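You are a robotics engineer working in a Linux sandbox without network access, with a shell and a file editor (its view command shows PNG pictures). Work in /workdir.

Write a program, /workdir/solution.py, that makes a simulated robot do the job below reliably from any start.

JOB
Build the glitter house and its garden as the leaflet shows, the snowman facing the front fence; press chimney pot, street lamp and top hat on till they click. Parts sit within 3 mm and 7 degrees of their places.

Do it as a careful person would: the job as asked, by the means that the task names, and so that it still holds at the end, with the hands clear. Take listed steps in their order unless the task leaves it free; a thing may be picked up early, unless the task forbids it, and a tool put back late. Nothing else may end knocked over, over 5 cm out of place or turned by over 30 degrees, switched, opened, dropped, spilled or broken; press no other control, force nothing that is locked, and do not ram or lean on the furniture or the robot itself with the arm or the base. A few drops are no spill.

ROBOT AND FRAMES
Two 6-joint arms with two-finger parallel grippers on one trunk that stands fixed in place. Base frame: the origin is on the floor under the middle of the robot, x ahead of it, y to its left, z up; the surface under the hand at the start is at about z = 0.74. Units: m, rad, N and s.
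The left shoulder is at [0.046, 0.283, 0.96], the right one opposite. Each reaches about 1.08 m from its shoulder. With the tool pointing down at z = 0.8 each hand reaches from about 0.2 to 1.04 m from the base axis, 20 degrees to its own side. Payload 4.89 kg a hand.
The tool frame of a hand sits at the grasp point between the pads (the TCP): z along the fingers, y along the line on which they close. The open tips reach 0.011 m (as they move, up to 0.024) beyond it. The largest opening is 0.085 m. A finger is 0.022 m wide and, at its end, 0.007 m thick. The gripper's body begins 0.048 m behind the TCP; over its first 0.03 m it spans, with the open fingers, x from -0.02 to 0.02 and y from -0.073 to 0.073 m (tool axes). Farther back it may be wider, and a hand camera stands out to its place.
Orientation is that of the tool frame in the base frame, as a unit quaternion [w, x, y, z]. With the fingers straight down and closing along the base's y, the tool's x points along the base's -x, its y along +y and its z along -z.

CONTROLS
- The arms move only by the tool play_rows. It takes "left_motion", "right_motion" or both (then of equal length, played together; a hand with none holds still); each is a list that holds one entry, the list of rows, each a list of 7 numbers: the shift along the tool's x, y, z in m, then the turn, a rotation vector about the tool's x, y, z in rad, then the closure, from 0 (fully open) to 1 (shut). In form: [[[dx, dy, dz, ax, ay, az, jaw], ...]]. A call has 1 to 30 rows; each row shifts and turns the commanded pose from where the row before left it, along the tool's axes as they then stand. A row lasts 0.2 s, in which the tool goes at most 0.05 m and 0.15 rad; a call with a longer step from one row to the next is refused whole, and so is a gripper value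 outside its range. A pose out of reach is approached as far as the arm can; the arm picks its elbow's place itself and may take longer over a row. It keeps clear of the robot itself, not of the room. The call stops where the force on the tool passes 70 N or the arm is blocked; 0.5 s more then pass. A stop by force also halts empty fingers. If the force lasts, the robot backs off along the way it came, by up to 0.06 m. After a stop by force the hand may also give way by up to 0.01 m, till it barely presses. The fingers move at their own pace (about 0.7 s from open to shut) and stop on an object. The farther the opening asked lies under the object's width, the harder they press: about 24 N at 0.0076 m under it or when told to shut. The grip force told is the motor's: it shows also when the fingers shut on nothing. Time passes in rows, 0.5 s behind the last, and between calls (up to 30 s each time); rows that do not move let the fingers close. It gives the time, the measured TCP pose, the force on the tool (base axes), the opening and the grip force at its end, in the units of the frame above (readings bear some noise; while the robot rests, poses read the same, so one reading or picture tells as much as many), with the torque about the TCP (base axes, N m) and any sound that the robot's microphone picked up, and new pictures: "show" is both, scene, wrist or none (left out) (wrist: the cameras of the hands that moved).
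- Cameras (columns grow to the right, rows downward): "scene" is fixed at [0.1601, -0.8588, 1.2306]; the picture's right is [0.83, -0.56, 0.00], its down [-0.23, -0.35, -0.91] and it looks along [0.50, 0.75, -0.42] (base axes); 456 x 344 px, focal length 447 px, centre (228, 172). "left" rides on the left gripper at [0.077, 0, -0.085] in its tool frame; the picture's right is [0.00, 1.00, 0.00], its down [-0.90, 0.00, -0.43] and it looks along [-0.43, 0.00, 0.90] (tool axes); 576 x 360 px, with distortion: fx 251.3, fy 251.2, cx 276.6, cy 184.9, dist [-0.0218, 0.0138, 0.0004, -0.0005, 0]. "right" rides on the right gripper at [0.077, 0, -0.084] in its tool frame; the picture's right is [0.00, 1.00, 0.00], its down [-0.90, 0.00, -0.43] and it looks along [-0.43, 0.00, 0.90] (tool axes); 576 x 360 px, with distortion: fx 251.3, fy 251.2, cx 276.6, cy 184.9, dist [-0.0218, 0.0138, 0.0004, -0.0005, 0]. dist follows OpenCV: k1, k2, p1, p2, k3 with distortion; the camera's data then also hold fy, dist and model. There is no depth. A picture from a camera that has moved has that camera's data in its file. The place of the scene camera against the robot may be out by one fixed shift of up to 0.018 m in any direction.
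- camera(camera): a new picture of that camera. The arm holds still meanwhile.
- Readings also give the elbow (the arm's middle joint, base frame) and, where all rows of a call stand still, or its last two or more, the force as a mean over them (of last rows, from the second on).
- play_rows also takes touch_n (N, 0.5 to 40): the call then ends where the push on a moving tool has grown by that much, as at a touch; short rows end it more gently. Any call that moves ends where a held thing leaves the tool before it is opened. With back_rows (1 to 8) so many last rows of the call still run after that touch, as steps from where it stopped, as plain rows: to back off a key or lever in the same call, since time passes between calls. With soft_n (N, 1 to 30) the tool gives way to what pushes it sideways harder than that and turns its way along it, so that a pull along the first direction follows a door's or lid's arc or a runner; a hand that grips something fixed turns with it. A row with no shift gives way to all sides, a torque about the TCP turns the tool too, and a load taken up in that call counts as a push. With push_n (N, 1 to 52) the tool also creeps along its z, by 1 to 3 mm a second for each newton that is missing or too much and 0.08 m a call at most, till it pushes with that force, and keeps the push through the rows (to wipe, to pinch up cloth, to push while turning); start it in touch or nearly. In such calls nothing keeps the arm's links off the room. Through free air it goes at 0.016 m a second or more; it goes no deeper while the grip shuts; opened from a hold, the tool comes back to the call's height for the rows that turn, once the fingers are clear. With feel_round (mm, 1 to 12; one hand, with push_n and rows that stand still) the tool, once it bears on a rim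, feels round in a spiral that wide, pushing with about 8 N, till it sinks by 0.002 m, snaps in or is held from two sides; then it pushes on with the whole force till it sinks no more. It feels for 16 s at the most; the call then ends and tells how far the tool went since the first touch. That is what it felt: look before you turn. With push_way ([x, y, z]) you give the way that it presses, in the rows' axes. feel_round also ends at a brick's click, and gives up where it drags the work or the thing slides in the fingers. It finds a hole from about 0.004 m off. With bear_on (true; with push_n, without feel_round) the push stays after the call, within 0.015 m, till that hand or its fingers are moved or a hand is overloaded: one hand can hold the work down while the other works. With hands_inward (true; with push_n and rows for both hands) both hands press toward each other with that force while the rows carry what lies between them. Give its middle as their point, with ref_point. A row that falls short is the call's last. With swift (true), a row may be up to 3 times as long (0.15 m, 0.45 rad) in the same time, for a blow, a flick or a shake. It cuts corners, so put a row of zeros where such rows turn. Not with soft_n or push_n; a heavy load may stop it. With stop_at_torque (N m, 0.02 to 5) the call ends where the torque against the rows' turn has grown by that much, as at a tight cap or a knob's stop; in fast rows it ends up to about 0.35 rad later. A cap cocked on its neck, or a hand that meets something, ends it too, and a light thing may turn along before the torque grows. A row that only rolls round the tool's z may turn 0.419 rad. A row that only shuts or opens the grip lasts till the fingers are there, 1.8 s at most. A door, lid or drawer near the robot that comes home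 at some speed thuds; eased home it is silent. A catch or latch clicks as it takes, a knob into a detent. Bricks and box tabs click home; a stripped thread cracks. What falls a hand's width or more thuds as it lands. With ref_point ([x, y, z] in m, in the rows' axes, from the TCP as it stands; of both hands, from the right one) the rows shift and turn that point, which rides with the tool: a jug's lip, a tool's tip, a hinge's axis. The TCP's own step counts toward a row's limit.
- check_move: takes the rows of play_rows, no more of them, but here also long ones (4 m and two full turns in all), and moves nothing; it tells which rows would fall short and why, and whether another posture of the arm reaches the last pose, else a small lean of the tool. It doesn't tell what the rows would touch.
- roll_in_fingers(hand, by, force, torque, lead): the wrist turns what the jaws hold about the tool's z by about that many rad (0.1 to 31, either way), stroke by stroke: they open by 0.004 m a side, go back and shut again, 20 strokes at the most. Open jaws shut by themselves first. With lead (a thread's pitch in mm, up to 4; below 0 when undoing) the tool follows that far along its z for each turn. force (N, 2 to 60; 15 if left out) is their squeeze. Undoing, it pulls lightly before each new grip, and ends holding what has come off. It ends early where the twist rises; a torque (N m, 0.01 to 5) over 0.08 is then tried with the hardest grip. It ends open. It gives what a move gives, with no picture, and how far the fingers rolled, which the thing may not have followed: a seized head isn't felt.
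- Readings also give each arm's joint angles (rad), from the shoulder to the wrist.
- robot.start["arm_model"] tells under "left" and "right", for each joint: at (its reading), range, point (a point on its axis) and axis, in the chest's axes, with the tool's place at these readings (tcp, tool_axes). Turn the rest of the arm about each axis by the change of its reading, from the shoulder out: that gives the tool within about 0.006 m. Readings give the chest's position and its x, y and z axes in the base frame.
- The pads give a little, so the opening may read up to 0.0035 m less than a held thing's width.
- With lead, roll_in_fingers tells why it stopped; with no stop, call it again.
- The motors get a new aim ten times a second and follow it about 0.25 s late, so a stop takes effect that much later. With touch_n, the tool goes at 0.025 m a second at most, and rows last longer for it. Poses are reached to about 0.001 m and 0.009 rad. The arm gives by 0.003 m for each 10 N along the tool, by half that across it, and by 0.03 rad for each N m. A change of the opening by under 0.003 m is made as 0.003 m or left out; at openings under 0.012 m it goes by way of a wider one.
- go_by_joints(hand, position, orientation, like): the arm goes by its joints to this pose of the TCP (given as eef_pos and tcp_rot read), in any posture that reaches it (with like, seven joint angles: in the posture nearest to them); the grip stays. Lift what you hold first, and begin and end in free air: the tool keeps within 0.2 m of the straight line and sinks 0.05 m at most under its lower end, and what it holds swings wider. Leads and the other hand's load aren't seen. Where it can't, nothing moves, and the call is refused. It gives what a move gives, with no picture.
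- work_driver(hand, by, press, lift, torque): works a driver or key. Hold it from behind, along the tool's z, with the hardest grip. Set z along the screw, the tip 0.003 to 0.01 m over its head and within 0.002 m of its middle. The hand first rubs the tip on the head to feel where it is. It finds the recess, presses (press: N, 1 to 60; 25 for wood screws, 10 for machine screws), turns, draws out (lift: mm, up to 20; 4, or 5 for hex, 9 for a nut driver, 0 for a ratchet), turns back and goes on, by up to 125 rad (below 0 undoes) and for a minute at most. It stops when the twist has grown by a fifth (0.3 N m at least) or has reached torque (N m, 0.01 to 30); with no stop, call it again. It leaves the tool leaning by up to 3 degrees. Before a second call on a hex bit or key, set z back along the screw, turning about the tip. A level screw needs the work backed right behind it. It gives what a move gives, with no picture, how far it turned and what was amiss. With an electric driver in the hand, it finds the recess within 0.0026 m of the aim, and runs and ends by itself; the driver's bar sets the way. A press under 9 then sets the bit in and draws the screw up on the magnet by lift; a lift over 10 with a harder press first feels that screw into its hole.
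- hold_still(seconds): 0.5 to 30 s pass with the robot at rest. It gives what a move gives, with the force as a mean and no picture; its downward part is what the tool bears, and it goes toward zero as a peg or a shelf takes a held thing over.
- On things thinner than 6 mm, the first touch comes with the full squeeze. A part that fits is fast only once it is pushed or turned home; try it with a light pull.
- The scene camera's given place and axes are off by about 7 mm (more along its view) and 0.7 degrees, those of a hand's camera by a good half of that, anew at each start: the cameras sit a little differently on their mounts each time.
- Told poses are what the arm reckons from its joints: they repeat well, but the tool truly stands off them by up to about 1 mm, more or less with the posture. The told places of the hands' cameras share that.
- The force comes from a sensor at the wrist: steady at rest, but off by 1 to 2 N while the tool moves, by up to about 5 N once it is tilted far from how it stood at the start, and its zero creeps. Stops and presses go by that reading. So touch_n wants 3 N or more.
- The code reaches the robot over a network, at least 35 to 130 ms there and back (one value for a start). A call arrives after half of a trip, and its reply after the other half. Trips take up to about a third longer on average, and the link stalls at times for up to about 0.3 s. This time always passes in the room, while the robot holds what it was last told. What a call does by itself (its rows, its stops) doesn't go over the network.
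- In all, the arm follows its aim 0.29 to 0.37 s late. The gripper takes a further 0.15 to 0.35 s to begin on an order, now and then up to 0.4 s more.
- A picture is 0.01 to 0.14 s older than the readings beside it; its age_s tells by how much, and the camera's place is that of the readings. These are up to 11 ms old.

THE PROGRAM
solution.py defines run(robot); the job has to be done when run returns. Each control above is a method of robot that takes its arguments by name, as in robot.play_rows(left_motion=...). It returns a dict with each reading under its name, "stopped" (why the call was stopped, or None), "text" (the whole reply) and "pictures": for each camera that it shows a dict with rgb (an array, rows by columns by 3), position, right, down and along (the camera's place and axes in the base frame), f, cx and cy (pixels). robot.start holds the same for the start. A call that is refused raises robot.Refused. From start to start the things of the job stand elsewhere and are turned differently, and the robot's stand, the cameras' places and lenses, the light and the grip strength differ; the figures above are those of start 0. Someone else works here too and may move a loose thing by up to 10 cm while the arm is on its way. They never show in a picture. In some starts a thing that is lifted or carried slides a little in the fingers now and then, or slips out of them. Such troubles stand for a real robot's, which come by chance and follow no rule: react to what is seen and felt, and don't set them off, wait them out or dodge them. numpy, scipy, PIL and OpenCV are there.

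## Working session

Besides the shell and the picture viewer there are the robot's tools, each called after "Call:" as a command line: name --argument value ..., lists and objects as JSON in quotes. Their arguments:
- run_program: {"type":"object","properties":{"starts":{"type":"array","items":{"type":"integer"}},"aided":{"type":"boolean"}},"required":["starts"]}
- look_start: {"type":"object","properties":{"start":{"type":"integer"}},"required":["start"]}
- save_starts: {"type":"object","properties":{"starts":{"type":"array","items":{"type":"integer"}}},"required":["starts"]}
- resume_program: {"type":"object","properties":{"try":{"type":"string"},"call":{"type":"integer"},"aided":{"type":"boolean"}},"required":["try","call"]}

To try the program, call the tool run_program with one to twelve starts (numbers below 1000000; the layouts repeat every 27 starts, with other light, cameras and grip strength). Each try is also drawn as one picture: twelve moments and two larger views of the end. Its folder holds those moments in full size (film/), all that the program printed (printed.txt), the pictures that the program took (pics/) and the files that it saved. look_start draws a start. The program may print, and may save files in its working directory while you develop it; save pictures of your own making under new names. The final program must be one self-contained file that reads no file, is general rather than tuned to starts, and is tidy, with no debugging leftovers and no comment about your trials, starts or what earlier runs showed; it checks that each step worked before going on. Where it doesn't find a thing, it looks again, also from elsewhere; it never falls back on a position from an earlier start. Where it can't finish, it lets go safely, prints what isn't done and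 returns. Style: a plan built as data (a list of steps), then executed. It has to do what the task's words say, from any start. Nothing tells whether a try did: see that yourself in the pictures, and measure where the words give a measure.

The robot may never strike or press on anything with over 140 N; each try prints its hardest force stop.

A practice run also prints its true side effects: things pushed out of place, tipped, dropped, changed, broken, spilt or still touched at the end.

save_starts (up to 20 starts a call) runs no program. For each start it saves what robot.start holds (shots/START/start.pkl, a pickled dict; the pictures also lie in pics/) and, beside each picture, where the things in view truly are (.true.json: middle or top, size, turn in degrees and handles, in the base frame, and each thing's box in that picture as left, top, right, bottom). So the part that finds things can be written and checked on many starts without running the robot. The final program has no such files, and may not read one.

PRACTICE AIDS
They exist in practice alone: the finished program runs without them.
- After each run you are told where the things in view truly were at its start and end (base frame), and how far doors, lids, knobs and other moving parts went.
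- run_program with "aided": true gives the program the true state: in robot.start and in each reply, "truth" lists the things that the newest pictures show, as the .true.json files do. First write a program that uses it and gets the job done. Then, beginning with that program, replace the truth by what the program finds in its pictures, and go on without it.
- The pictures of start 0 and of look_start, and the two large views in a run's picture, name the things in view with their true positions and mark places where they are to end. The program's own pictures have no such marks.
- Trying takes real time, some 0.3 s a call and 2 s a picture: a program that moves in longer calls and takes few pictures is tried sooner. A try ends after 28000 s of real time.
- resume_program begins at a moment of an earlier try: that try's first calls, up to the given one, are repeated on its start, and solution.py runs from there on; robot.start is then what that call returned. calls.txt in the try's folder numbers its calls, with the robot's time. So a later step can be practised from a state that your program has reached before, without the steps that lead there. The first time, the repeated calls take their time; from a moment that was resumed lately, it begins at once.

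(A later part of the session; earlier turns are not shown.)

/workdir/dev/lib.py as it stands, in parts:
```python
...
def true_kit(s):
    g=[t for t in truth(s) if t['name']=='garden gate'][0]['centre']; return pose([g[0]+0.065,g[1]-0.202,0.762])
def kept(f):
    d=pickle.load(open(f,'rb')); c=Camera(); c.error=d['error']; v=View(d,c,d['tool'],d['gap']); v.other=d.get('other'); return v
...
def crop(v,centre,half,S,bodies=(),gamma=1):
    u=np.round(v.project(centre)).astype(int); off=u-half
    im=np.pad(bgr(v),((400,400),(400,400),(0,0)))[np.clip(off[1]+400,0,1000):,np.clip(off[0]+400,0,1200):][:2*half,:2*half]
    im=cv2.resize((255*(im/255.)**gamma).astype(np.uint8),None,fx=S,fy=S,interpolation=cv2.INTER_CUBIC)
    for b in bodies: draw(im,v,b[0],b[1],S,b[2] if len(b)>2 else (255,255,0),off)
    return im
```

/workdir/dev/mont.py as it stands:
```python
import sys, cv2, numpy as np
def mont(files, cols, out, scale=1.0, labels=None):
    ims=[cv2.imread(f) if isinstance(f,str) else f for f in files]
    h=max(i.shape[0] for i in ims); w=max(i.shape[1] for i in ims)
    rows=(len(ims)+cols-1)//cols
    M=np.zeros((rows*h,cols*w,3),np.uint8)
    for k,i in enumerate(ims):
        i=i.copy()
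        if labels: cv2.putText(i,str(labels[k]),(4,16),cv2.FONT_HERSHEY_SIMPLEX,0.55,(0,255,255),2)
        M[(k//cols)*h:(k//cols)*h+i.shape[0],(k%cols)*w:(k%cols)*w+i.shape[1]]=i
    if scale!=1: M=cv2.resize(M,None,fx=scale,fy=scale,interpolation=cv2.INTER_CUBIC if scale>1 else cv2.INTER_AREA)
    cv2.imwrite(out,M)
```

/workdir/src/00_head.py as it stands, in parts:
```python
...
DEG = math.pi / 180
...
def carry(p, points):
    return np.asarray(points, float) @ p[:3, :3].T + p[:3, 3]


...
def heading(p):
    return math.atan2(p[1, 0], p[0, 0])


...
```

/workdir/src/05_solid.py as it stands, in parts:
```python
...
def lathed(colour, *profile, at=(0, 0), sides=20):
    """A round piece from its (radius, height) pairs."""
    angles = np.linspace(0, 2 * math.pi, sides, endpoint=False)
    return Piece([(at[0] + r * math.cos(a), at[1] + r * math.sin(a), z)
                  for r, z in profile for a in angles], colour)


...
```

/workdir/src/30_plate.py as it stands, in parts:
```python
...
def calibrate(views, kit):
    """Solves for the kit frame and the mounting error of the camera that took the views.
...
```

```bash
cd /workdir && cat src/00_head.py src/05_solid.py src/10_kit.py
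```

```text
"""Builds the glitter house and its garden, step by step as the leaflet shows.

Lengths are in metres, apart from the tables that describe the kit and the hand, which are in
millimetres. A pose is a 4 x 4 matrix. The kit frame lies in the middle of the base plate's top,
with x toward the back of the garden and z up.
"""
import math
from collections import namedtuple

import cv2
import numpy as np
from scipy.ndimage import map_coordinates
from scipy.optimize import least_squares
from scipy.spatial import ConvexHull
from scipy.spatial.transform import Rotation

MM = 0.001
DEG = math.pi / 180
UP = np.array([0.0, 0.0, 1.0])
DOWN = np.diag([-1.0, 1.0, -1.0])


class Trouble(Exception):
    """Something did not work as planned; the step may be tried again."""


# ---------------------------------------------------------------------------- geometry

def unit(v):
    v = np.asarray(v, float)
    return v / np.maximum(np.linalg.norm(v, axis=-1, keepdims=True), 1e-12)


def turn(vector):
    return cv2.Rodrigues(np.asarray(vector, float))[0]


def turn_vector(matrix):
    return Rotation.from_matrix(matrix).as_rotvec()


def yawed(angle):
    return turn([0, 0, angle])


def pitched(angle):
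    return turn([0, angle, 0])


def pose(place=(0, 0, 0), axes=np.eye(3)):
    result = np.eye(4)
    result[:3, :3], result[:3, 3] = axes, place
    return result


def inverse(p):
    return pose(-p[:3, :3].T @ p[:3, 3], p[:3, :3].T)


def carry(p, points):
    return np.asarray(points, float) @ p[:3, :3].T + p[:3, 3]


def shifted(p, by):
    return pose(p[:3, 3] + by, p[:3, :3])


def raised(p, by):
    return shifted(p, UP * by)


def nudged(p, change):
    """The pose shifted and turned by six numbers in its own axes."""
    return p @ pose(change[:3], turn(change[3:6]))


def heading(p):
    return math.atan2(p[1, 0], p[0, 0])


def wrapped(angle):
    return (angle + math.pi) % (2 * math.pi) - math.pi


def angle_between(a, b):
    return math.acos(np.clip(unit(a) @ unit(b), -1, 1))


def swing(a, b):
    """The rotation vector of the shortest turn that brings direction a to b."""
    return unit(np.cross(a, b)) * angle_between(a, b)


# ---------------------------------------------------------------------------- solids

class Piece:
    """A convex solid of one colour, made from corners given in millimetres."""

    def __init__(self, corners, colour=None):
        corners = np.asarray(corners, float) * MM
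        hull = ConvexHull(corners)
        self.corners, self.colour = corners[hull.vertices], colour
        self.planes = hull.equations[np.unique(hull.equations.round(6), axis=0, return_index=True)[1]]
        self.faces = corners[hull.simplices]
        self.low, self.high = corners.min(0), corners.max(0)

    def distance(self, points):
        """About how far the points lie outside; negative inside."""
        return (points @ self.planes[:, :3].T + self.planes[:, 3]).max(1)

    def hit(self, origin, rays):
        """How many ray lengths away each ray enters the piece; infinite for a miss."""
        height = self.planes[:, :3] @ origin + self.planes[:, 3]
        slope = rays @ self.planes[:, :3].T
        slope[slope == 0] = 1e-12
        at = -height / slope
        enter = np.where(slope < 0, at, 0).max(1)
        leave = np.where(slope > 0, at, np.inf).min(1)
        return np.where(enter < leave, enter, np.inf)

    def skin(self, spacing):
        """Points all over the surface."""
        points = [self.corners]
        for a, b, c in self.faces:
            count = math.ceil(2 * max(map(np.linalg.norm, (b - a, c - a, c - b))) / spacing)
            i, j = np.triu_indices(count + 1)
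            points.append(a + np.outer(i / count, b - a) + np.outer(1 - j / count, c - a))
        points = np.vstack(points[1:])
        thinned = np.unique(np.round(points / spacing), axis=0, return_index=True)[1]
        return np.vstack([self.corners, points[thinned]])


def box(xs, ys, zs, colour=None):
    return Piece([(x, y, z) for x in xs for y in ys for z in zs], colour)


def slab(xs, outline, colour=None):
    """An outline in y and z, drawn out along x."""
    return Piece([(x, y, z) for x in xs for y, z in outline], colour)


def lathed(colour, *profile, at=(0, 0), sides=20):
    """A round piece from its (radius, height) pairs."""
    angles = np.linspace(0, 2 * math.pi, sides, endpoint=False)
    return Piece([(at[0] + r * math.cos(a), at[1] + r * math.sin(a), z)
                  for r, z in profile for a in angles], colour)


def first_hits(pieces, frame, origin, rays):
    """For each ray the index of the piece that it meets first (or -1), and how far away."""
    local = inverse(frame)
    origin, rays = carry(local, origin), rays @ local[:3, :3].T
    depths = np.array([piece.hit(origin, rays) for piece in pieces])
    nearest = depths.min(0)
    return np.where(np.isfinite(nearest), depths.argmin(0), -1), nearest


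def clearance(points, bodies, limit=30 * MM):
    """The least distance from the points to any of the (pieces, pose) bodies, up to a limit."""
    least = limit
    for pieces, frame in bodies:
        local = carry(inverse(frame), points)
        low, high = local.min(0), local.max(0)
        for piece in pieces:
            if np.all(low < piece.high + limit) and np.all(high > piece.low - limit):
                near = local[np.all((local > piece.low - limit) & (local < piece.high + limit), 1)]
                if len(near):
                    least = min(least, piece.distance(near).min())
    return least


# ---------------------------------------------------------------------------- the kit (mm)

TABLE_HEIGHT = 0.74
PLATE_HALF = (85, 130)
TABLE, BOARD, RACK = -22, -13, -4

# The plate's slots (x, y, length along x, length along y) and holes (x, y, diameter).
OPENINGS = (
    (-28, -127, 36.5, 5.5), (-64, -83, 5.5, 36.5), (-64, -24, 5.5, 36.5), (-64, 30, 5.5, 26.5),
    (-64, 84, 5.5, 36.5), (40, -4.5, 30.5, 5.5), (40, 64.5, 30.5, 5.5), (10, 30, 5.5, 44.5),
    (70, 30, 5.5, 44.5), (64, -110, 10.5), (64, -50, 10.5), (-4, 96, 10.5), (-4, -76, 26.9),
    (40, 30, 38.8))
LAMP_PEG = (-30, -12)

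# What things can rest on.
FLOORS = (
    box((-146, 500), (-1100, 700), (TABLE - 30, TABLE)),
    box((-132, 101), (-438, 428), (TABLE, BOARD)),
    box((-85, 95), (-362, -318), (BOARD, RACK)),
    box((-85, 95), (160, 420), (BOARD, RACK)),
    box((-80, 90), (-140, 130), (BOARD, 0)))

# What stands round the work: pegs, the plate's brackets, leaflet, stamps and paper racks.
FURNITURE = (
    lathed(None, (3, 0), (3, 8), at=LAMP_PEG, sides=8),
    lathed(None, (3, BOARD), (3, BOARD + 8), at=(75, -405), sides=8),
    *(box(xs, ys, (BOARD, RACK)) for xs in ((-87, -60), (75, 98))
      for ys in ((-148, -120), (105, 133))),
    Piece([(x, y, z) for y in (-162, 262) for x, z in ((110, TABLE), (285, 240), (300, TABLE))]),
    *(piece for y in (-240, -340) for piece in (
        box((138, 180), (y - 33, y + 33), (TABLE, 0)),
        lathed(None, (9, 0), (18, 45), (10, 62), at=(159, y), sides=8))),
    box((118, 240), (-900, -432), (TABLE, 90)))


def tree(colour, radii):
    """Tiers of 12 mm on a trunk, under a tip of snow."""
    tiers = [lathed(colour, (r - 0.4, 10 + 12 * i), (r - 0.4, 19.5 + 12 * i), (upper, 22 + 12 * i))
             for i, (r, upper) in enumerate(zip(radii, radii[1:] + (6.5,)))]
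    top = 10 + 12 * len(radii)
    return [lathed("wood", (4, 0), (5, 1), (5, 10)), *tiers,
            lathed("white", (6.5, top), (0.5, top + 10))]


def panel(colour, tab, *outlines):
    """Flat pieces, 5 mm thick, over a tab."""
    tab_outline = [(y * s, z) for s in (-1, 1) for y, z in
                   ((tab / 2 - 1.5, 0), (tab / 2, 1.5), (tab / 2, 9))]
    return [slab((-2.5, 2.5), outline, colour) for outline in (tab_outline, *outlines)]


def pointed(y, half, bottom, shoulder, top):
    return [(y - half, bottom), (y + half, bottom), (y - half, shoulder), (y + half, shoulder),
            (y, top)]


def rail(half, bottom, top):
    return [(y, z) for y in (-half, half) for z in (bottom, top)]


def roof_side(side):
    return [slab((-43, 43), [(side * y, z) for y, z in outline], colour) for colour, outline in (
        ("red", ((47.5, 0), (50, 2.2), (13.5, 38), (11.3, 35.8))),
        ("white", ((13.5, 38), (11.3, 35.8), (0, 47), (0, 51.3))))]


SHAPES = {
    "tea light": [lathed("white", (17.5, 0), (19, 1.5), (19, 22)),
                  lathed("amber", (2, 22), (3.7, 26.5), (3, 32), (0.4, 40), sides=10)],
    "side wall": panel("mint", 30, rail(27, 9, 58)),
    "door gable": panel("pink", 44, pointed(0, 37, 9, 60, 97)),
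    "back gable": panel("pink", 44, pointed(0, 37, 9, 60, 97)),
    "roof": [*roof_side(-1), *roof_side(1), box((-10, 10), (-10, 10), (42, 70), "white"),
             lathed("wood", (3, 70), (3, 76.5), (1.8, 78), sides=10)],
    "chimney pot": [lathed("clay", (7.5, 0), (7.5, 16)), lathed("black", (5, 15), (5, 16.1))],
    "tall tree": tree("purple", (18.5, 15.5, 12, 9)),
    "small tree": tree("green", (16.5, 13, 9)),
    "snowman": [lathed("white", (12, 0), (13, 1), (13, 29), (11, 32)),
                lathed("blue", (11.8, 32), (11.8, 36)),
                lathed("white", (10, 36), (10, 48), (7, 51)),
                lathed("wood", (3, 51), (3, 57.5), (1.8, 59), sides=10),
                Piece([(-19.5, 0, 42), (-9, -2, 42), (-9, 2, 42), (-9, 0, 40), (-9, 0, 44)], "clay")],
    "street lamp": [lathed("black", (8, 0), (8, 12)), lathed("black", (6, 12), (6, 47)),
                    lathed("yellow", (6, 47), (8.5, 50), (8.5, 64)),
                    lathed("black", (9.5, 64), (9.5, 65), (2, 70)),
                    lathed("black", (1.8, 70), (1.8, 74), sides=8)],
    "top hat": [lathed("black", (12, 0), (12, 1.5)), lathed("red", (8.3, 1.5), (8.3, 4.5)),
                lathed("black", (8, 4.5), (8, 16))],
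    "gate": panel("red", 26, rail(23, 9, 13), rail(23, 24, 28),
                  *(pointed(y, 4, 9, top - 4, top)
                    for y, top in ((-19, 40), (-6.3, 46), (6.3, 46), (19, 40)))),
    "fence": panel("white", 36, rail(28, 9, 13), rail(28, 24, 28),
                   *(pointed(y, 4, 9, 35, 39) for y in (-24, -12, 0, 12, 24))),
}
```

```bash
cd /workdir && cat src/20_view.py src/30_plate.py src/50_hand.py
```

```text
# ---------------------------------------------------------------------------- pictures

class Camera:
    """What has been learnt about one camera: its mounting error and its colour cast."""

    def __init__(self):
        self.error = np.zeros(6)
        self.white = None


class View:
    """One picture with its geometry and, for a hand camera, that hand's pose and opening."""

    def __init__(self, picture, camera, tool=None, gap=None):
        self.camera, self.tool, self.gap = camera, tool, gap
        self.rgb = np.asarray(picture["rgb"], np.float32) / 255
        u, _, vt = np.linalg.svd(np.array([picture[k] for k in ("right", "down", "along")]).T)
        self.told = pose(picture["position"], u @ vt)
        self.focal = np.array([picture["f"], picture.get("fy", picture["f"])])
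        self.centre = np.array([picture["cx"], picture["cy"]])
        self.dist = np.array(picture.get("dist", [0] * 5), float)
        self.size = np.array(self.rgb.shape[1::-1])
        self.cache = {}

    @property
    def eye(self):
        return nudged(self.told, self.camera.error)

    def project(self, points, eye=None):
        local = carry(inverse(self.eye if eye is None else eye), points)
        depth = np.maximum(local[..., 2], 1e-3)
        x, y = np.clip(local[..., 0] / depth, -3, 3), np.clip(local[..., 1] / depth, -3, 3)
        k1, k2, p1, p2, k3 = self.dist
        r = x * x + y * y
        gain = 1 + r * (k1 + r * (k2 + r * k3))
        bent = np.stack([x * gain + 2 * p1 * x * y + p2 * (r + 2 * x * x),
                         y * gain + 2 * p2 * x * y + p1 * (r + 2 * y * y)], -1)
        return bent * self.focal + self.centre

    def rays(self, pixels):
        flat = ((np.asarray(pixels, float) - self.centre) / self.focal).reshape(-1, 1, 2)
        flat = cv2.undistortPoints(flat, np.eye(3), self.dist).reshape(-1, 2)
        return np.c_[flat, np.ones(len(flat))] @ self.eye[:3, :3].T

    def shows(self, pixels, margin=2):
        return np.all((pixels > margin) & (pixels < self.size - 1 - margin), -1)

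    def sample(self, image, pixels, smooth=False):
        """The image's values at an array of pixels, given as rows by columns by 2."""
        return cv2.remap(image, np.asarray(pixels, np.float32), None,
                         cv2.INTER_CUBIC if smooth else cv2.INTER_LINEAR,
                         borderMode=cv2.BORDER_REPLICATE)


def flat_grid(frame, xs, ys, z=0.0):
    x, y = np.meshgrid(xs, ys, indexing="ij")
    return carry(frame, np.stack([x, y, np.full_like(x, z)], -1))


def peak_offsets(response, steps):
    """Where along the steps each row peaks, how high, and whether the peak lies inside."""
    best = response.argmax(1)
    inner = np.clip(best, 1, len(steps) - 2)
    a, b, c = (response[np.arange(len(best)), inner + k] for k in (-1, 0, 1))
    fine = np.clip(0.5 * (a - c) / np.minimum(a - 2 * b + c, -1e-9), -1, 1)
    return steps[inner] + fine * (steps[1] - steps[0]), b, best == inner


def image_normals(view, points, tangents, outward):
    """Pixels of points on an outline, and the outline's outward normals in the picture."""
    pixels = view.project(points)
    along = unit(view.project(points + tangents * 1e-4) - pixels)
    normals = np.c_[along[:, 1], -along[:, 0]]
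    side = np.sum((view.project(points + outward * 1e-4) - pixels) * normals, 1)
    return pixels, normals * np.sign(side)[:, None]


# ---------------------------------------------------------------------------- the base plate

def opening_outlines():
    """Points along the rims of the plate's slots and holes, with their outward normals."""
    points, normals = [], []
    for x, y, *size in OPENINGS:
        if len(size) == 1:
            angles = np.linspace(0, 2 * math.pi, 12 + int(size[0] / 2), endpoint=False)
            ways = np.c_[np.cos(angles), np.sin(angles)]
            points += list([x, y] + ways * size[0] / 2)
            normals += list(ways)
            continue
        for axis in (0, 1):
            way, across = np.eye(2)[axis], np.eye(2)[1 - axis]
            spots = np.linspace(-0.42, 0.42, 8) if size[1 - axis] > 10 else (-0.1, 0.1)
            for sign in (-1, 1):
                points += [[x, y] + way * sign * size[axis] / 2 + across * t * size[1 - axis]
                           for t in spots]
                normals += [way * sign] * len(spots)
    pad = np.zeros((len(points), 1))
    return np.hstack([points, pad]) * MM, np.hstack([normals, pad])


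RIM_POINTS, RIM_NORMALS = opening_outlines()


def plate_pattern(cell):
    """The plate as seen from above: 1 for its top, 0 for its openings."""
    x, y = np.meshgrid(*(np.arange(-half + 6, half - 5, cell / MM) for half in PLATE_HALF),
                       indexing="ij")
    pattern = np.ones(x.shape, np.float32)
    for cx, cy, *size in OPENINGS:
        if len(size) == 1:
            pattern[np.hypot(x - cx, y - cy) < size[0] / 2] = 0
        else:
            pattern[(abs(x - cx) < size[0] / 2) & (abs(y - cy) < size[1] / 2)] = 0
    return cv2.GaussianBlur(pattern, (0, 0), 3 * MM / cell)


def match_plate(view, around, reach, yaws):
    """The best match of the plate's pattern near a pose: its score and the kit frame."""
    cell = 2 * MM
    pattern = plate_pattern(cell)
    steps = np.arange(-reach, reach, cell)
    best = (-1.0, around)
    for yaw in yaws:
        frame = around @ pose(axes=yawed(yaw))
        pixels = view.project(flat_grid(frame, steps, steps))
        flat = view.sample(view.rgb.min(2), pixels) * view.shows(pixels)
        flat = cv2.GaussianBlur(flat, (0, 0), 2.5 * MM / cell)
        flat[::2, ::2] += 0.03  # keeps blank areas from matching
        score = cv2.matchTemplate(flat, pattern, cv2.TM_CCOEFF_NORMED)
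        spot = np.unravel_index(score.argmax(), score.shape)
        middle = steps[0] + (np.array(spot) + (np.array(pattern.shape) - 1) / 2) * cell
        if score[spot] > best[0]:
            best = (float(score[spot]), frame @ pose([*middle, 0]))
    return best


def rim_edges(view, kit, reach, hidden=None):
    """Finds the rims in a picture: their kit points, their pixels and the normals there."""
    axes = kit[:3, :3].T
    points = carry(kit, RIM_POINTS)
    pixels, normals = image_normals(view, points, np.cross(UP, RIM_NORMALS) @ axes,
                                    RIM_NORMALS @ axes)
    steps = np.arange(-reach, reach + 0.01, 0.25)
    light = cv2.GaussianBlur(view.rgb.min(2) ** 2.2, (0, 0), 0.6)
    lines = pixels[:, None] + normals[:, None] * steps[:, None]
    values = map_coordinates(light, [lines[..., 1], lines[..., 0]], order=3, mode="nearest")
    offset, strength, inner = peak_offsets(np.gradient(values, axis=1), steps)
    good = inner & (strength > 0.03 * values.max(1)) & (strength > 0.004) & view.shows(pixels, 6)
    if hidden is not None:
        good &= ~hidden(points)
    return RIM_POINTS[good], (pixels + normals * offset[:, None])[good], normals[good]


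def rim_misses(view, kit, edges, eye):
    points, pixels, normals = edges
    return np.sum((view.project(carry(kit, points), eye) - pixels) * normals, 1)


def level_nudged(kit, change):
    return nudged(kit, [change[0], change[1], change[2], 0, 0, change[3]])


def calibrate(views, kit):
    """Solves for the kit frame and the mounting error of the camera that took the views.

    Returns the kit frame and the share of the rims that the solution explains.
    """
    camera = views[0].camera
    spread = np.r_[np.array([4, 4, 12]) * MM, np.full(3, 0.8 * DEG), np.full(3, 50 * MM), 0.3,
                   np.full(3 * len(views), 0.3 * MM)]
    state = np.r_[camera.error, np.zeros(len(spread) - 6)] / spread

    def misses(scaled, edges):
        x = scaled * spread
        found = [rim_misses(view, level_nudged(kit, x[6:10]), seen,
                            shifted(nudged(view.told, x[:6]), slack))
                 for view, seen, slack in zip(views, edges, x[10:].reshape(-1, 3))]
        return np.concatenate(found)

    for reach in (14, 12, 9, 6, 4, 2.5, 2):
        edges = [rim_edges(view, level_nudged(kit, (state * spread)[6:10]), reach)
                 for view in views]
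        loose = np.r_[np.ones(10), np.full(len(state) - 10, 1 if reach < 5 else 5)]
        state = least_squares(
            lambda s: np.r_[softened(misses(s, edges), reach / 6), s * loose * reach / 6],
            state, max_nfev=12).x
        camera.error = (state * spread)[:6]
    solved = level_nudged(kit, (state * spread)[6:10])
    seen = sum(view.shows(view.project(carry(solved, RIM_POINTS)), 6).sum() for view in views)
    return solved, np.sum(abs(misses(state, edges)) < 0.6) / max(seen, 1)


def softened(misses, scale):
    """Residuals whose squares grow only slowly beyond the scale."""
    return np.sign(misses) * scale * np.sqrt(np.log1p((misses / scale) ** 2))


# ---------------------------------------------------------------------------- the arms

FULL_GAP = 85.3 * MM
LENS = np.array([0.077, 0, -0.085])
LENS_ALONG = unit([-0.43, 0, 0.903])
LENS_DOWN = unit([-0.903, 0, -0.43])


def tool_axes(yaw, tilt=0.0):
    """The tool turned about the vertical, its fingers tilted away from its camera's side."""
    return yawed(yaw) @ pitched(-tilt) @ DOWN


def viewing(target, yaw, tilt, distance, height=-0.25):
    """The tool pose from which the camera sees the target at this height in its picture."""
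    axes = tool_axes(yaw, tilt)
    return pose(target - axes @ (LENS + unit(LENS_ALONG + height * LENS_DOWN) * distance), axes)


class Arm:
    """The kinematics of one arm."""

    def __init__(self, start, side):
        model = start["arm_model"][side]
        chest = pose(start["chest position"], np.array(start["chest axes"]).T)
        self.used = [i for i, axis in enumerate(model["axis"]) if any(axis)]
        self.home = np.array(model["at"])[self.used]
        self.limits = np.array(model["range"])[self.used]
        self.points = carry(chest, np.array(model["point"])[self.used])
        self.axes = unit(np.array(model["axis"])[self.used] @ chest[:3, :3].T)
        self.tool = chest @ pose(model["tcp"], np.array(model["tool_axes"]).T)

    def forward(self, joints):
        """The tool's pose, and each joint's place and axis."""
        moved, points, axes = np.eye(4), [], []
        for point, axis, angle in zip(self.points, self.axes, joints - self.home):
            points.append(carry(moved, point))
            axes.append(moved[:3, :3] @ axis)
            spin = turn(axis * angle)
            moved = moved @ pose(point - spin @ point, spin)
        return moved @ self.tool, np.array(points), np.array(axes)

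    def bearing(self, place):
        """The direction of the arm's plane when the tool is at this place."""
        reach = place[:2] - self.points[0, :2]
        offset = (self.tool[:3, 3] - self.points[0]) @ self.axes[1]
        sideways = np.clip(offset / np.linalg.norm(reach), -1, 1)
        return math.atan2(reach[1], reach[0]) - math.asin(sideways)

    def angles(self, tool):
        """The tool's lean (two numbers) and its roll, counted as the wrist can reach it."""
        lean = swing(-UP, tool[:3, 2])
        roll = heading(turn(-lean) @ tool[:3, :3] @ DOWN)
        bearing = self.bearing(tool[:3, 3] - tool[:3, 2] * 0.24)
        return np.array([lean[0], lean[1], bearing + wrapped(roll - bearing)])

    def between(self, a, b, step, turn_step=0.12):
        """Poses after a up to b, along a straight line and without wrapping the wrist."""
        first, change = self.angles(a), self.angles(b) - self.angles(a)
        way = b[:3, 3] - a[:3, 3]
        count = max(1, math.ceil(np.linalg.norm(way) / step),
                    math.ceil((np.linalg.norm(change[:2]) + abs(change[2])) / turn_step))
        poses = []
        for share in np.arange(1, count + 1) / count:
            lean_x, lean_y, roll = first + change * share
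            poses.append(pose(a[:3, 3] + way * share, turn([lean_x, lean_y, 0]) @ tool_axes(roll)))
        return poses

    def solve(self, tool):
        """The joints' places and axes for a tool pose, or None where it is out of easy reach."""
        joints = self.home.copy()
        stages = self.between(self.tool, tool, 0.2, 0.6)
        for goal in stages + [tool] * 4:
            now, points, axes = self.forward(joints)
            miss = np.r_[goal[:3, 3] - now[:3, 3], turn_vector(goal[:3, :3] @ now[:3, :3].T)]
            rates = np.c_[np.cross(axes, now[:3, 3] - points), axes].T
            change = np.linalg.solve(rates.T @ rates + 1e-4 * np.eye(6), rates.T @ miss)
            joints += change / max(1.0, abs(change).max())
        inside = np.all((joints > self.limits[:, 0] + 0.12) & (joints < self.limits[:, 1] - 0.12))
        if abs(miss).max() > 2 * MM or not inside or abs(math.sin(joints[4])) < 0.35:
            return None
        return points, axes


class Hand:
    """Moves one hand and keeps its latest readings."""

    def __init__(self, robot, side):
        self.robot, self.side = robot, side
        self.arm, self.camera = Arm(robot.start, side), Camera()
        self.jaw = 0.0
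        self.read(robot.start)
        self.aim = self.now

    def read(self, reply):
        w, x, y, z = reply[self.side + "_tcp_rot"]
        self.now = pose(reply[self.side + "_eef_pos"], Rotation.from_quat([x, y, z, w]).as_matrix())
        self.gap = reply[self.side + "_finger_gap"]
        self.force = np.array(reply[self.side + "_ft_force"])
        self.reply = reply

    def view(self, reply=None):
        reply = reply or self.robot.camera(camera=self.side)
        return View(reply["pictures"][self.side], self.camera, self.now, self.gap)

    def play(self, poses, look=False, **options):
        """Takes the commanded pose through the poses, a row each. Returns why it stopped."""
        for first in range(0, len(poses), 30):
            rows, before = [], self.aim
            for p in poses[first:first + 30]:
                step = inverse(self.aim) @ p
                rows.append([float(v) for v in (*step[:3, 3], *turn_vector(step[:3, :3]), self.jaw)])
                self.aim = p
            show = "wrist" if look and first + 30 >= len(poses) else "none"
            self.read(self.robot.play_rows(**{self.side + "_motion": [rows]}, show=show, **options))
            self.track_aim(before, free=not options)
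            if self.reply["stopped"]:
                return self.reply["stopped"]
        return None

    def track_aim(self, before, free):
        """Keeps the idea of the commanded pose in step with where the tool turns out to be."""
        way = self.aim[:3, 3] - before[:3, 3]
        miss = self.now[:3, 3] - self.aim[:3, 3]
        twist = turn_vector(self.now[:3, :3] @ self.aim[:3, :3].T)
        if self.reply["stopped"]:
            self.aim = shifted(self.aim, unit(way) * (miss @ unit(way)))
            miss = self.now[:3, 3] - self.aim[:3, 3]
        if np.linalg.norm(miss) > 2.5 * MM or np.linalg.norm(twist) > 1.5 * DEG:
            self.aim = self.now
        elif free and np.linalg.norm(way) > 1.5 * MM:
            self.aim = pose(self.aim[:3, 3] + 0.25 * miss, turn(0.15 * twist) @ self.aim[:3, :3])

    def path(self, goals, step):
        poses = [self.aim]
        for goal in goals:
            poses += self.arm.between(poses[-1], goal, step)
        return poses[1:]

    def move(self, *goals, step=0.04, look=False, **options):
        """Goes through the goals in straight lines. Returns why it stopped early, if it did."""
        poses = self.path(goals, step)
        return self.play(poses if options else poses + poses[-1:], look, **options)

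    def look_from(self, *goals, step=0.04):
        stopped = self.move(*goals, step=step, look=True)
        if stopped:
            raise Trouble(f"the {self.side} hand was stopped: {stopped}")
        return self.view(self.reply)

    def open_to(self, gap):
        self.jaw = float(np.clip(1 - gap / FULL_GAP, 0, 1))
        self.play([self.aim])
```

```bash
cd /workdir && cat dev/lib.py dev/logtail.py dev/x1.py dev/m4.py
```

```text
import glob, sys, os, pickle, json, time
sys.path.insert(0,'/workdir/dev')
from mont import mont
for _f in sorted(glob.glob('/workdir/src/[0-9]*.py')): exec(compile(open(_f).read(),_f,'exec'))
np.set_printoptions(suppress=True, linewidth=200, precision=3)
def load_pic(f):
    j=json.load(open(f[:-4]+'.json')); j['rgb']=cv2.imread(f)[...,::-1]; return j
def truth(s):
    T={}
    for c in ('scene','right','left'):
        for t in json.load(open(f'/workdir/shots/{s}/pics/000_{c}.true.json'))['things']: T[(t['name'],tuple(t['centre']))]=t
    return list(T.values())
def true_kit(s):
    g=[t for t in truth(s) if t['name']=='garden gate'][0]['centre']; return pose([g[0]+0.065,g[1]-0.202,0.762])
def kept(f):
    d=pickle.load(open(f,'rb')); c=Camera(); c.error=d['error']; v=View(d,c,d['tool'],d['gap']); v.other=d.get('other'); return v
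def bgr(v): return np.ascontiguousarray((v.rgb[...,::-1]*255).round().astype(np.uint8))
def rect(v,o,ex,ey,w,h,res):
    a,b=np.meshgrid((np.arange(int(w/res))+.5)*res-w/2,(np.arange(int(h/res))+.5)*res-h/2)
    return v.sample(bgr(v),v.project(np.array(o)+a[...,None]*np.array(ex)+b[...,None]*np.array(ey)),True)
from vis import grid
def lastrun(): return sorted(glob.glob('/workdir/runs/*/'))[-1]
def draw(im,v,pieces,frame,S=1,col=(0,255,0),off=(0,0)):
    for p in pieces:
        P=carry(frame,p.corners)
        h=ConvexHull(p.corners); 
        es=set()
        for k,(s,nb) in enumerate(zip(h.simplices,h.neighbors)):
            for j in range(3):
                n1,n2=h.equations[k],h.equations[nb[j]]
                e=carry(inverse(frame),v.eye[:3,3]); f1=n1[:3]@e+n1[3]>0; f2=n2[:3]@e+n2[3]>0
                if f1!=f2 or (f1 and n1[:3]@n2[:3]<0.5 and p.colour is None): es.add(tuple(sorted(np.delete(s,j))))
        for a,b in es:
            L=P[a]+np.linspace(0,1,20)[:,None]*(P[b]-P[a]); L=L[carry(inverse(v.eye),L)[:,2]>0.03]
            q=carry(inverse(v.eye),L); L=L[np.hypot(q[:,0],q[:,1])<1.6*q[:,2]]
            if len(L)>1: cv2.polylines(im,[np.round(((v.project(L)-off+.5)*S-.5)*8).astype(np.int32)],False,col,1,cv2.LINE_AA,3)
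    return im
def crop(v,centre,half,S,bodies=(),gamma=1):
    u=np.round(v.project(centre)).astype(int); off=u-half
    im=np.pad(bgr(v),((400,400),(400,400),(0,0)))[np.clip(off[1]+400,0,1000):,np.clip(off[0]+400,0,1200):][:2*half,:2*half]
    im=cv2.resize((255*(im/255.)**gamma).astype(np.uint8),None,fx=S,fy=S,interpolation=cv2.INTER_CUBIC)
    for b in bodies: draw(im,v,b[0],b[1],S,b[2] if len(b)>2 else (255,255,0),off)
    return im

import pickle, json, builtins
np.set_printoptions(suppress=True, linewidth=200, precision=2)
_out=open('log.txt','w')
def say(*a): builtins.print(*a,file=_out,flush=True)
def keep(v,name):
    pickle.dump(dict(rgb=(v.rgb*255).round().astype(np.uint8),position=v.told[:3,3],right=v.told[:3,0],down=v.told[:3,1],along=v.told[:3,2],f=v.focal[0],fy=v.focal[1],cx=v.centre[0],cy=v.centre[1],dist=v.dist,error=v.camera.error,tool=v.tool,gap=v.gap,other=getattr(v,'other',None)),open(name+'.pkl','wb'))
def quick_cal(h,kit,sign):
    vs=[h.look_from(viewing(kit[:3,3],y*sign*DEG,t*DEG,0.23)) for y,t in ((-65,-10),(0,-15),(0,22),(85,5))]
    sc,f=match_plate(vs[1],kit,0.2,np.arange(-6,7,2)*DEG); kit,share=calibrate(vs,f)
    say(h.side,'cal',sc,share,kit[:3,3]*1000,heading(kit)/DEG,h.camera.error[:3]*1000,h.camera.error[3:]/DEG)
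    for i,v in enumerate(vs): keep(v,f'cal_{h.side}{i}')
    return kit
def run(robot):
    R,L=Hand(robot,'right'),Hand(robot,'left'); kit=pose([0.561,0.06,0.762])
    R.move(pose([0.45,-0.4,1.05],DOWN)); quick_cal(L,kit,-1); L.move(pose([0.5,0.4,1.05],DOWN)); quick_cal(R,kit,1); R.move(pose([0.5,-0.4,1.1],DOWN))
    d=unit([0.6,-0.8,0]); X=np.array([0.62,-0.08,1.03]); y=np.cross(d,UP); O=np.c_[UP,y,d]
    def obs(dist): return pose(X-O@LENS-d*dist,O)
    L.move(pose([0.5,0.2,1.05],tool_axes(127*DEG)))
    g=obs(0.27); s=inverse(L.aim)@g
    say(robot.check_move(left_motion=[[[*s[:3,3],*turn_vector(s[:3,:3]),0]]])['text'])
    L.move(g); say('obs',(L.now-g)[:3,3]*1000,L.reply['left_joint angles'])
    az=math.atan2(d[1],d[0])
    def snap(n): v=L.view(); v.other=(R.now,R.gap); keep(v,n)
    R.move(pose(X+[0,0,-0.06],tool_axes(az+90*DEG))); snap('hand_side')
    R.move(pose(X+[0,0,-0.06],tool_axes(az+180*DEG))); snap('hand_back'); R.open_to(0.015); snap('hand_back15'); R.open_to(0.05); snap('hand_back50')
    R.move(pose([0.55,-0.3,1.08],DOWN)); g=obs(0.125); L.move(g); say('obs',(L.now-g)[:3,3]*1000,L.reply['left_joint angles'])
    items=(('tea',0.452,-0.118,0.760,0.038,0,0.03),('small',0.438,-0.216,0.762,0.033,90,0.03),('tall',0.637,-0.356,0.762,0.037,0,0.03),('snow',0.503,-0.244,0.762,0.026,90,0.03),('pot',0.442,-0.374,0.753,0.015,0,0.025),('hat',0.582,-0.325,0.754,0.016,0,0.025),('lamp',0.496,-0.336,0.7505,0.012,114,0.02),('roof',0.608,-0.172,0.803,0.018,0,0.05))
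    for n,x,yy,z,w,yaw,dz in items:
        T=tool_axes(yaw*DEG); g=pose([x,yy,z+0.024],T)
        R.open_to(w+0.014); R.move(raised(R.aim,0.02),pose([x,yy,1.0],T),raised(g,0.07)); R.move(g,step=0.005,touch_n=5)
        R.open_to(0); say(n,R.gap,R.reply['right_gripper_force'],R.reply['stopped'],R.now[:3,3]); keep(R.view(),n+'_own0')
        R.move(raised(g,0.02),step=0.005); R.move(pose([x,yy,1.08],T))
        az2=az+90*DEG
        R.move(pose(X+[0,0,dz],tool_axes(az2))); snap(n+'_a'); keep(R.view(),n+'_own1')
        R.move(pose(X+[0,0,dz],tool_axes(az2+90*DEG))); snap(n+'_b')
        if n=='lamp': R.move(pose(X+[0,0,dz]+d*0.02,tool_axes(az2-75*DEG))); snap(n+'_c')
        else: R.move(pose(X+[0,0,dz-0.01]+d*0.02,tool_axes(az2+90*DEG,45*DEG))); snap(n+'_c')
        R.move(pose([0.6,-0.25,1.08],tool_axes(az2)),pose([x,yy,1.0],T),raised(g,0.02)); keep(R.view(),n+'_own2'); R.move(raised(g,-0.003),step=0.002,touch_n=3); say(' back',(R.now-g)[:3,3]*1000)
        R.open_to(w+0.014); R.move(raised(g,0.1))
from lib import *
c=Camera(); c.error=np.load('corr0R.npy'); kit=pose([0.66115,-0.0899,0.7623])
G=lambda n,r='005':View(load_pic(f'../runs/{r}_start0/pics/{n:03d}_right.png'),c)
ims=[]
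for v in (G(0),G(65),G(68),G(60),G(16),G(2,'004')):
    im=bgr(v); draw(im,v,FLOORS+FURNITURE,kit); ims.append(cv2.rotate(im,cv2.ROTATE_180))
mont(ims,3,'../v/a.png')
peg=[(FURNITURE[:1],kit)]; P=carry(kit,[-.03,-.012,0])
ims=[crop(G(n),P,15,10,peg) for n in (6,19,40)]
ims+=[crop(G(45),[0.601,-0.36,0.778],75,2,[(SHAPES['snowman'],pose([0.601,-0.36,0.749]))])]
ims+=[crop(G(n),[0.708,-0.322,0.788],100,1.5,[(SHAPES['roof'],pose([0.708,-0.322,0.749]))]) for n in (45,70)]
cl=Camera(); cl.error=np.r_[np.array([1.18,3.553,0.987])*MM,np.array([-0.301,0.045,-0.105])*DEG]
v=View(load_pic('../runs/005_start0/pics/079_left.png'),cl); o=np.array([.0005,.0007,.0009])
for n,x,y,h in (('gate',.596,.112,50),('fence',.596,.205,60),('door gable',.666,.112,75)):
    ims.append(crop(v,[x,y,0.775+0.03*(h>70)],h,150/h,[(SHAPES[n],pose(np.array([x,y,0.749])+o))]))
ims+=[crop(G(60),[0.733,-0.536,0.768],50,3,[(SHAPES['small tree'],pose([0.733,-0.536,0.74]))])]
ims+=[crop(G(45),[0.604,-0.28,0.765],50,3,[(SHAPES['tea light'],pose([0.604,-0.28,0.749]))])]
mont(ims,6,'../v/b.png')
```

View /workdir/start0/pics/000_scene.png

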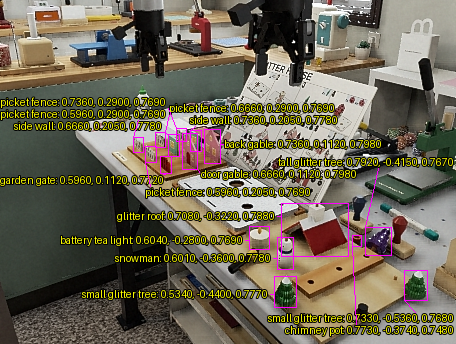

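```bash
cd /workdir && ls runs runs/008_start10 runs/008_start10/pics | head -100; cat shots/10/pics/000_right.true.json | head -c 2500; cat dev/mont.py; cat dev/vis.py
```

```text
runs:
002_start1
004_start0
005_start0
006_start0
007_start0
008_start10

runs/008_start10:
cal_left0.pkl
cal_left1.pkl
cal_left2.pkl
cal_left3.pkl
cal_right0.pkl
cal_right1.pkl
cal_right2.pkl
cal_right3.pkl
calls.txt
film
film.png
hand_back.pkl
hand_back15.pkl
hand_back50.pkl
hand_side.pkl
hat_a.pkl
hat_b.pkl
hat_c.pkl
hat_own0.pkl
hat_own1.pkl
hat_own2.pkl
lamp_a.pkl
lamp_b.pkl
lamp_c.pkl
lamp_own0.pkl
lamp_own1.pkl
lamp_own2.pkl
log.txt
pics
pot_a.pkl
pot_b.pkl
pot_c.pkl
pot_own0.pkl
pot_own1.pkl
pot_own2.pkl
printed.txt
roof_a.pkl
roof_b.pkl
roof_c.pkl
roof_own0.pkl
roof_own1.pkl
roof_own2.pkl
small_a.pkl
small_b.pkl
small_c.pkl
small_own0.pkl
small_own1.pkl
small_own2.pkl
snow_a.pkl
snow_b.pkl
snow_c.pkl
snow_own0.pkl
snow_own1.pkl
snow_own2.pkl
solution.py
tall_a.pkl
tall_b.pkl
tall_c.pkl
tall_own0.pkl
tall_own1.pkl
tall_own2.pkl
tea_a.pkl
tea_b.pkl
tea_c.pkl
tea_own0.pkl
tea_own1.pkl
tea_own2.pkl

runs/008_start10/pics:
000_left.json
000_left.png
000_right.json
000_right.png
000_scene.json
000_scene.png
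002_left.json
002_left.png
004_left.json
004_left.png
005_left.json
005_left.png
007_left.json
007_left.png
010_right.json
010_right.png
011_right.json
011_right.png
013_right.json
013_right.png
014_right.json
014_right.png
{"time_s": 0.0, "things": [{"name": "side wall", "centre": [0.636, 0.355, 0.778], "size": [0.054, 0.005, 0.058], "yaw": -90.0, "tilt": 0, "foot_top_z": [0.749, 0.807], "box": [515, 162, 576, 176]}, {"name": "side wall", "centre": [0.566, 0.355, 0.778], "size": [0.054, 0.005, 0.058], "yaw": -90.0, "tilt": 0, "foot_top_z": [0.749, 0.807], "box": [532, 123, 579, 133]}, {"name": "back gable", "centre": [0.636, 0.262, 0.798], "size": [0.074, 0.005, 0.097], "yaw": -90.0, "tilt": 0, "foot_top_z": [0.749, 0.846], "box": [459, 162, 524, 187]}, {"name": "door gable", "centre": [0.566, 0.262, 0.798], "size": [0.074, 0.005, 0.097], "yaw": -90.0, "tilt": 0, "foot_top_z": [0.749, 0.846], "box": [471, 123, 545, 141]}, {"name": "garden gate", "centre": [0.496, 0.262, 0.772], "size": [0.046, 0.005, 0.046], "yaw": -90.0, "tilt": 0, "foot_top_z": [0.749, 0.795], "box": [495, 78, 543, 83]}, {"name": "picket fence", "centre": [0.496, 0.355, 0.769], "size": [0.056, 0.005, 0.039], "yaw": -90.0, "tilt": 0, "foot_top_z": [0.749, 0.788], "box": [552, 77, 580, 83]}, {"name": "picket fence", "centre": [0.496, 0.44, 0.769], "size": [0.056, 0.005, 0.039], "yaw": -90.0, "tilt": 0, "foot_top_z": [0.749, 0.788]}, {"name": "picket fence", "centre": [0.566, 0.44, 0.769], "size": [0.056, 0.005, 0.039], "yaw": -90.0, "tilt": 0, "foot_top_z": [0.749, 0.788]}, {"name": "picket fence", "centre": [0.636, 0.44, 0.769], "size": [0.056, 0.005, 0.039], "yaw": -90.0, "tilt": 0, "foot_top_z": [0.749, 0.788], "box": [562, 162, 578, 171]}, {"name": "small glitter tree", "centre": [0.438, -0.216, 0.777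], "size": [0.033, 0.033, 0.056], "yaw": -57.0, "tilt": 0, "foot_top_z": [0.749, 0.805], "box": [185, 24, 211, 51]}, {"name": "small glitter tree", "centre": [0.43, -0.278, 0.777], "size": [0.033, 0.033, 0.056], "yaw": -76.0, "tilt": 0, "foot_top_z": [0.749, 0.805], "box": [138, 17, 167, 46]}, {"name": "tall glitter tree", "centre": [0.637, -0.356, 0.783], "size": [0.037, 0.037, 0.068], "yaw": -96.0, "tilt": 0, "foot_top_z": [0.749, 0.817], "box": [117, 156, 147, 180]}, {"name": "battery tea light", "centre": [0.452, -0.118, 0.769], "size": [0.038, 0.038, 0.04], "yaw": 177.0, "tilt": 0, "foot_top_z": [0.749, 0.789], "box": [252, 33, 279, 63]}, {"name": "glitter roof", "centre": [0.608, -0.172, 0.788], "size": [0.1, 0.086, 0.078], "yaw": -90.0, "tilt": 0, "foot_top_z": [0.749, 0.827], "box": [207, 124, 266, 182]}, {"name": "snowman", "centre": [0.503, -0.244, 0.778], "size": [0.026, 0.026, 0.059], "yaw": -107import sys, cv2, numpy as np
def mont(files, cols, out, scale=1.0, labels=None):
    ims=[cv2.imread(f) if isinstance(f,str) else f for f in files]
    h=max(i.shape[0] for i in ims); w=max(i.shape[1] for i in ims)
    rows=(len(ims)+cols-1)//cols
    M=np.zeros((rows*h,cols*w,3),np.uint8)
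    for k,i in enumerate(ims):
        i=i.copy()
        if labels: cv2.putText(i,str(labels[k]),(4,16),cv2.FONT_HERSHEY_SIMPLEX,0.55,(0,255,255),2)
        M[(k//cols)*h:(k//cols)*h+i.shape[0],(k%cols)*w:(k%cols)*w+i.shape[1]]=i
    if scale!=1: M=cv2.resize(M,None,fx=scale,fy=scale,interpolation=cv2.INTER_CUBIC if scale>1 else cv2.INTER_AREA)
    cv2.imwrite(out,M)
import json, glob, numpy as np, cv2
from scipy.spatial.transform import Rotation as Rot
from scipy.optimize import least_squares
class Pic:
    def __init__(s, f, corr=None):
        s.f=f; s.bgr=cv2.imread(f); j=json.load(open(f[:-4]+'.json')); s.j=j
        s.p0=np.array(j['position']); R=np.array([j['right'],j['down'],j['along']]).T
        u,_,vt=np.linalg.svd(R); s.R0=u@vt
        s.K=np.array([[j['f'],0,j['cx']],[0,j.get('fy',j['f']),j['cy']],[0,0,1]]); s.d=np.array(j.get('dist',[0]*5),float)
        s.set(np.zeros(6) if corr is None else corr)
    def set(s,c):
        s.p=s.p0+s.R0@c[:3]; s.R=s.R0@Rot.from_rotvec(c[3:]).as_matrix()
    def proj(s,P):
        q=(np.atleast_2d(P)-s.p)@s.R; x=q[:,0]/q[:,2]; y=q[:,1]/q[:,2]; r=x*x+y*y; k1,k2,p1,p2,k3=s.d
        g=1+k1*r+k2*r*r+k3*r**3
        return np.c_[s.K[0,0]*(x*g+2*p1*x*y+p2*(r+2*x*x))+s.K[0,2], s.K[1,1]*(y*g+p1*(r+2*y*y)+2*p2*x*y)+s.K[1,2]]
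    def ray(s,uv):
        n=cv2.undistortPoints(np.array(uv,float).reshape(-1,1,2),s.K,s.d).reshape(-1,2)
        return np.c_[n,np.ones(len(n))]@s.R.T
    def onz(s,uv,z):
        r=s.ray(uv); return s.p+r*((z-s.p[2])/r[:,2])[:,None]
    def rect(s,o,ex,ey,w,h,res):
        a,b=np.meshgrid((np.arange(int(w/res))+.5)*res-w/2,(np.arange(int(h/res))+.5)*res-h/2)
        P=np.array(o)+a.reshape(-1,1)*np.array(ex)+b.reshape(-1,1)*np.array(ey)
        uv=s.proj(P).astype(np.float32)
        return cv2.remap(s.bgr,uv[:,0].reshape(a.shape),uv[:,1].reshape(a.shape),cv2.INTER_CUBIC)
def grid(im,w,h,res,step=0.01,o=(0,0),flipy=False):
    im=im.copy(); ov=im.copy()
    for a in np.arange(np.ceil((o[0]-w/2)/step),(o[0]+w/2)/step):
        x=int(round((a*step-o[0]+w/2)/res-.5)); cv2.line(ov,(x,0),(x,im.shape[0]),(255,255,0),1); cv2.putText(im,str(int(round(a*step*1000))),(x+2,10),0,0.35,(255,0,0),1); cv2.putText(ov,str(int(round(a*step*1000))),(x+2,10),0,0.35,(255,0,0),1)
    sg=-1 if flipy else 1
    for a in np.arange(np.ceil((o[1]-h/2)/step),(o[1]+h/2)/step):
        y=int(round((sg*(a*step-o[1])+h/2)/res-.5)); cv2.line(ov,(0,y),(im.shape[1],y),(255,255,0),1)
        for t in (im,ov): cv2.putText(t,str(int(round(a*step*1000))),(2,y-2),0,0.35,(255,0,0),1)
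    return cv2.addWeighted(im,.7,ov,.3,0)
def tri(pics,uvs):
    A=np.zeros((3,3));b=np.zeros(3)
    for p,uv in zip(pics,uvs):
        d=p.ray(uv)[0];d/=np.linalg.norm(d);M=np.eye(3)-np.outer(d,d);A+=M;b+=M@p.p
    X=np.linalg.solve(A,b); return X,[np.round(p.proj(X)[0]-uv,1) for p,uv in zip(pics,uvs)]
```

```bash
cd /workdir/dev && cat ../runs/008_start10/log.txt | head -30; cat > m5.py <<'E'
from lib import *
ims=[]
for side in ('right','left'):
    vs=[kept(f'../runs/008_start10/cal_{side}{i}.pkl') for i in range(4)]
    for v in vs: v.camera=vs[0].camera
    kit,sh=calibrate(vs,true_kit(10)); print(kit[:3,3]*1000,heading(kit)/DEG,sh)
    peg=[([lathed(None,(3,0),(3,6.5),(1.8,8),at=(-28,-14),sides=12)],kit)]
    for v in vs:
        ims.append(crop(v,carry(kit,[-.028,-.014,0.003]),12,12,peg))
mont(ims,4,'../v/a.png')
E
python3 m5.py
```

```text
left cal 0.906635582447052 1.0 [559.82  59.61 762.23] 0.04719691740601483 [-1.33  2.22  3.41] [ 0.08 -0.01  0.2 ]
right cal 0.8119988441467285 0.99812382739212 [561.13  59.73 762.18] -0.3969619888196755 [ 1.8   4.82 -4.53] [ 0.09 -0.12  0.36]
left hand would fall short: row 1 (row 1: joint 6 at its end (1 is at the shoulder); short by 0.005 m and 0.052 rad; another posture of the arm reaches the last pose)
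obs [-0.6  5.1  3.4] [0.063, 0.775, 0.0, 2.353, 4.602, 0.709, 3.06]
obs [-43.2  61.7   1.5] [0.213, 0.806, 0.0, 2.154, 4.452, 0.853, 3.061]
tea 0.0368 44.0 None [ 0.45 -0.12  0.78]
 back [-0.1  0.7  0.7]
small 0.0328 43.7 None [ 0.44 -0.22  0.79]
 back [-0.1  0.3 -0.3]
tall 0.0368 43.0 None [ 0.64 -0.36  0.79]
 back [0.3 0.2 0.3]
snow 0.0256 44.0 None [ 0.5  -0.24  0.79]
 back [-0.8  0.3 -0.2]
pot 0.0148 44.5 None [ 0.44 -0.37  0.78]
 back [-0.4  0.  -0.5]
hat 0.0156 43.3 None [ 0.58 -0.33  0.78]
 back [-0.4  0.1  0.3]
lamp 0.0116 43.9 None [ 0.5  -0.34  0.77]
 back [-0.2  0.4 -0.5]
roof 0.02 43.8 None [ 0.61 -0.17  0.83]
 back [ 0.1  0.5 23.2]
[561.132  59.727 762.176] -0.3969605427165285 0.99812382739212
[559.821  59.607 762.226] 0.04719799892118811 1.0
```

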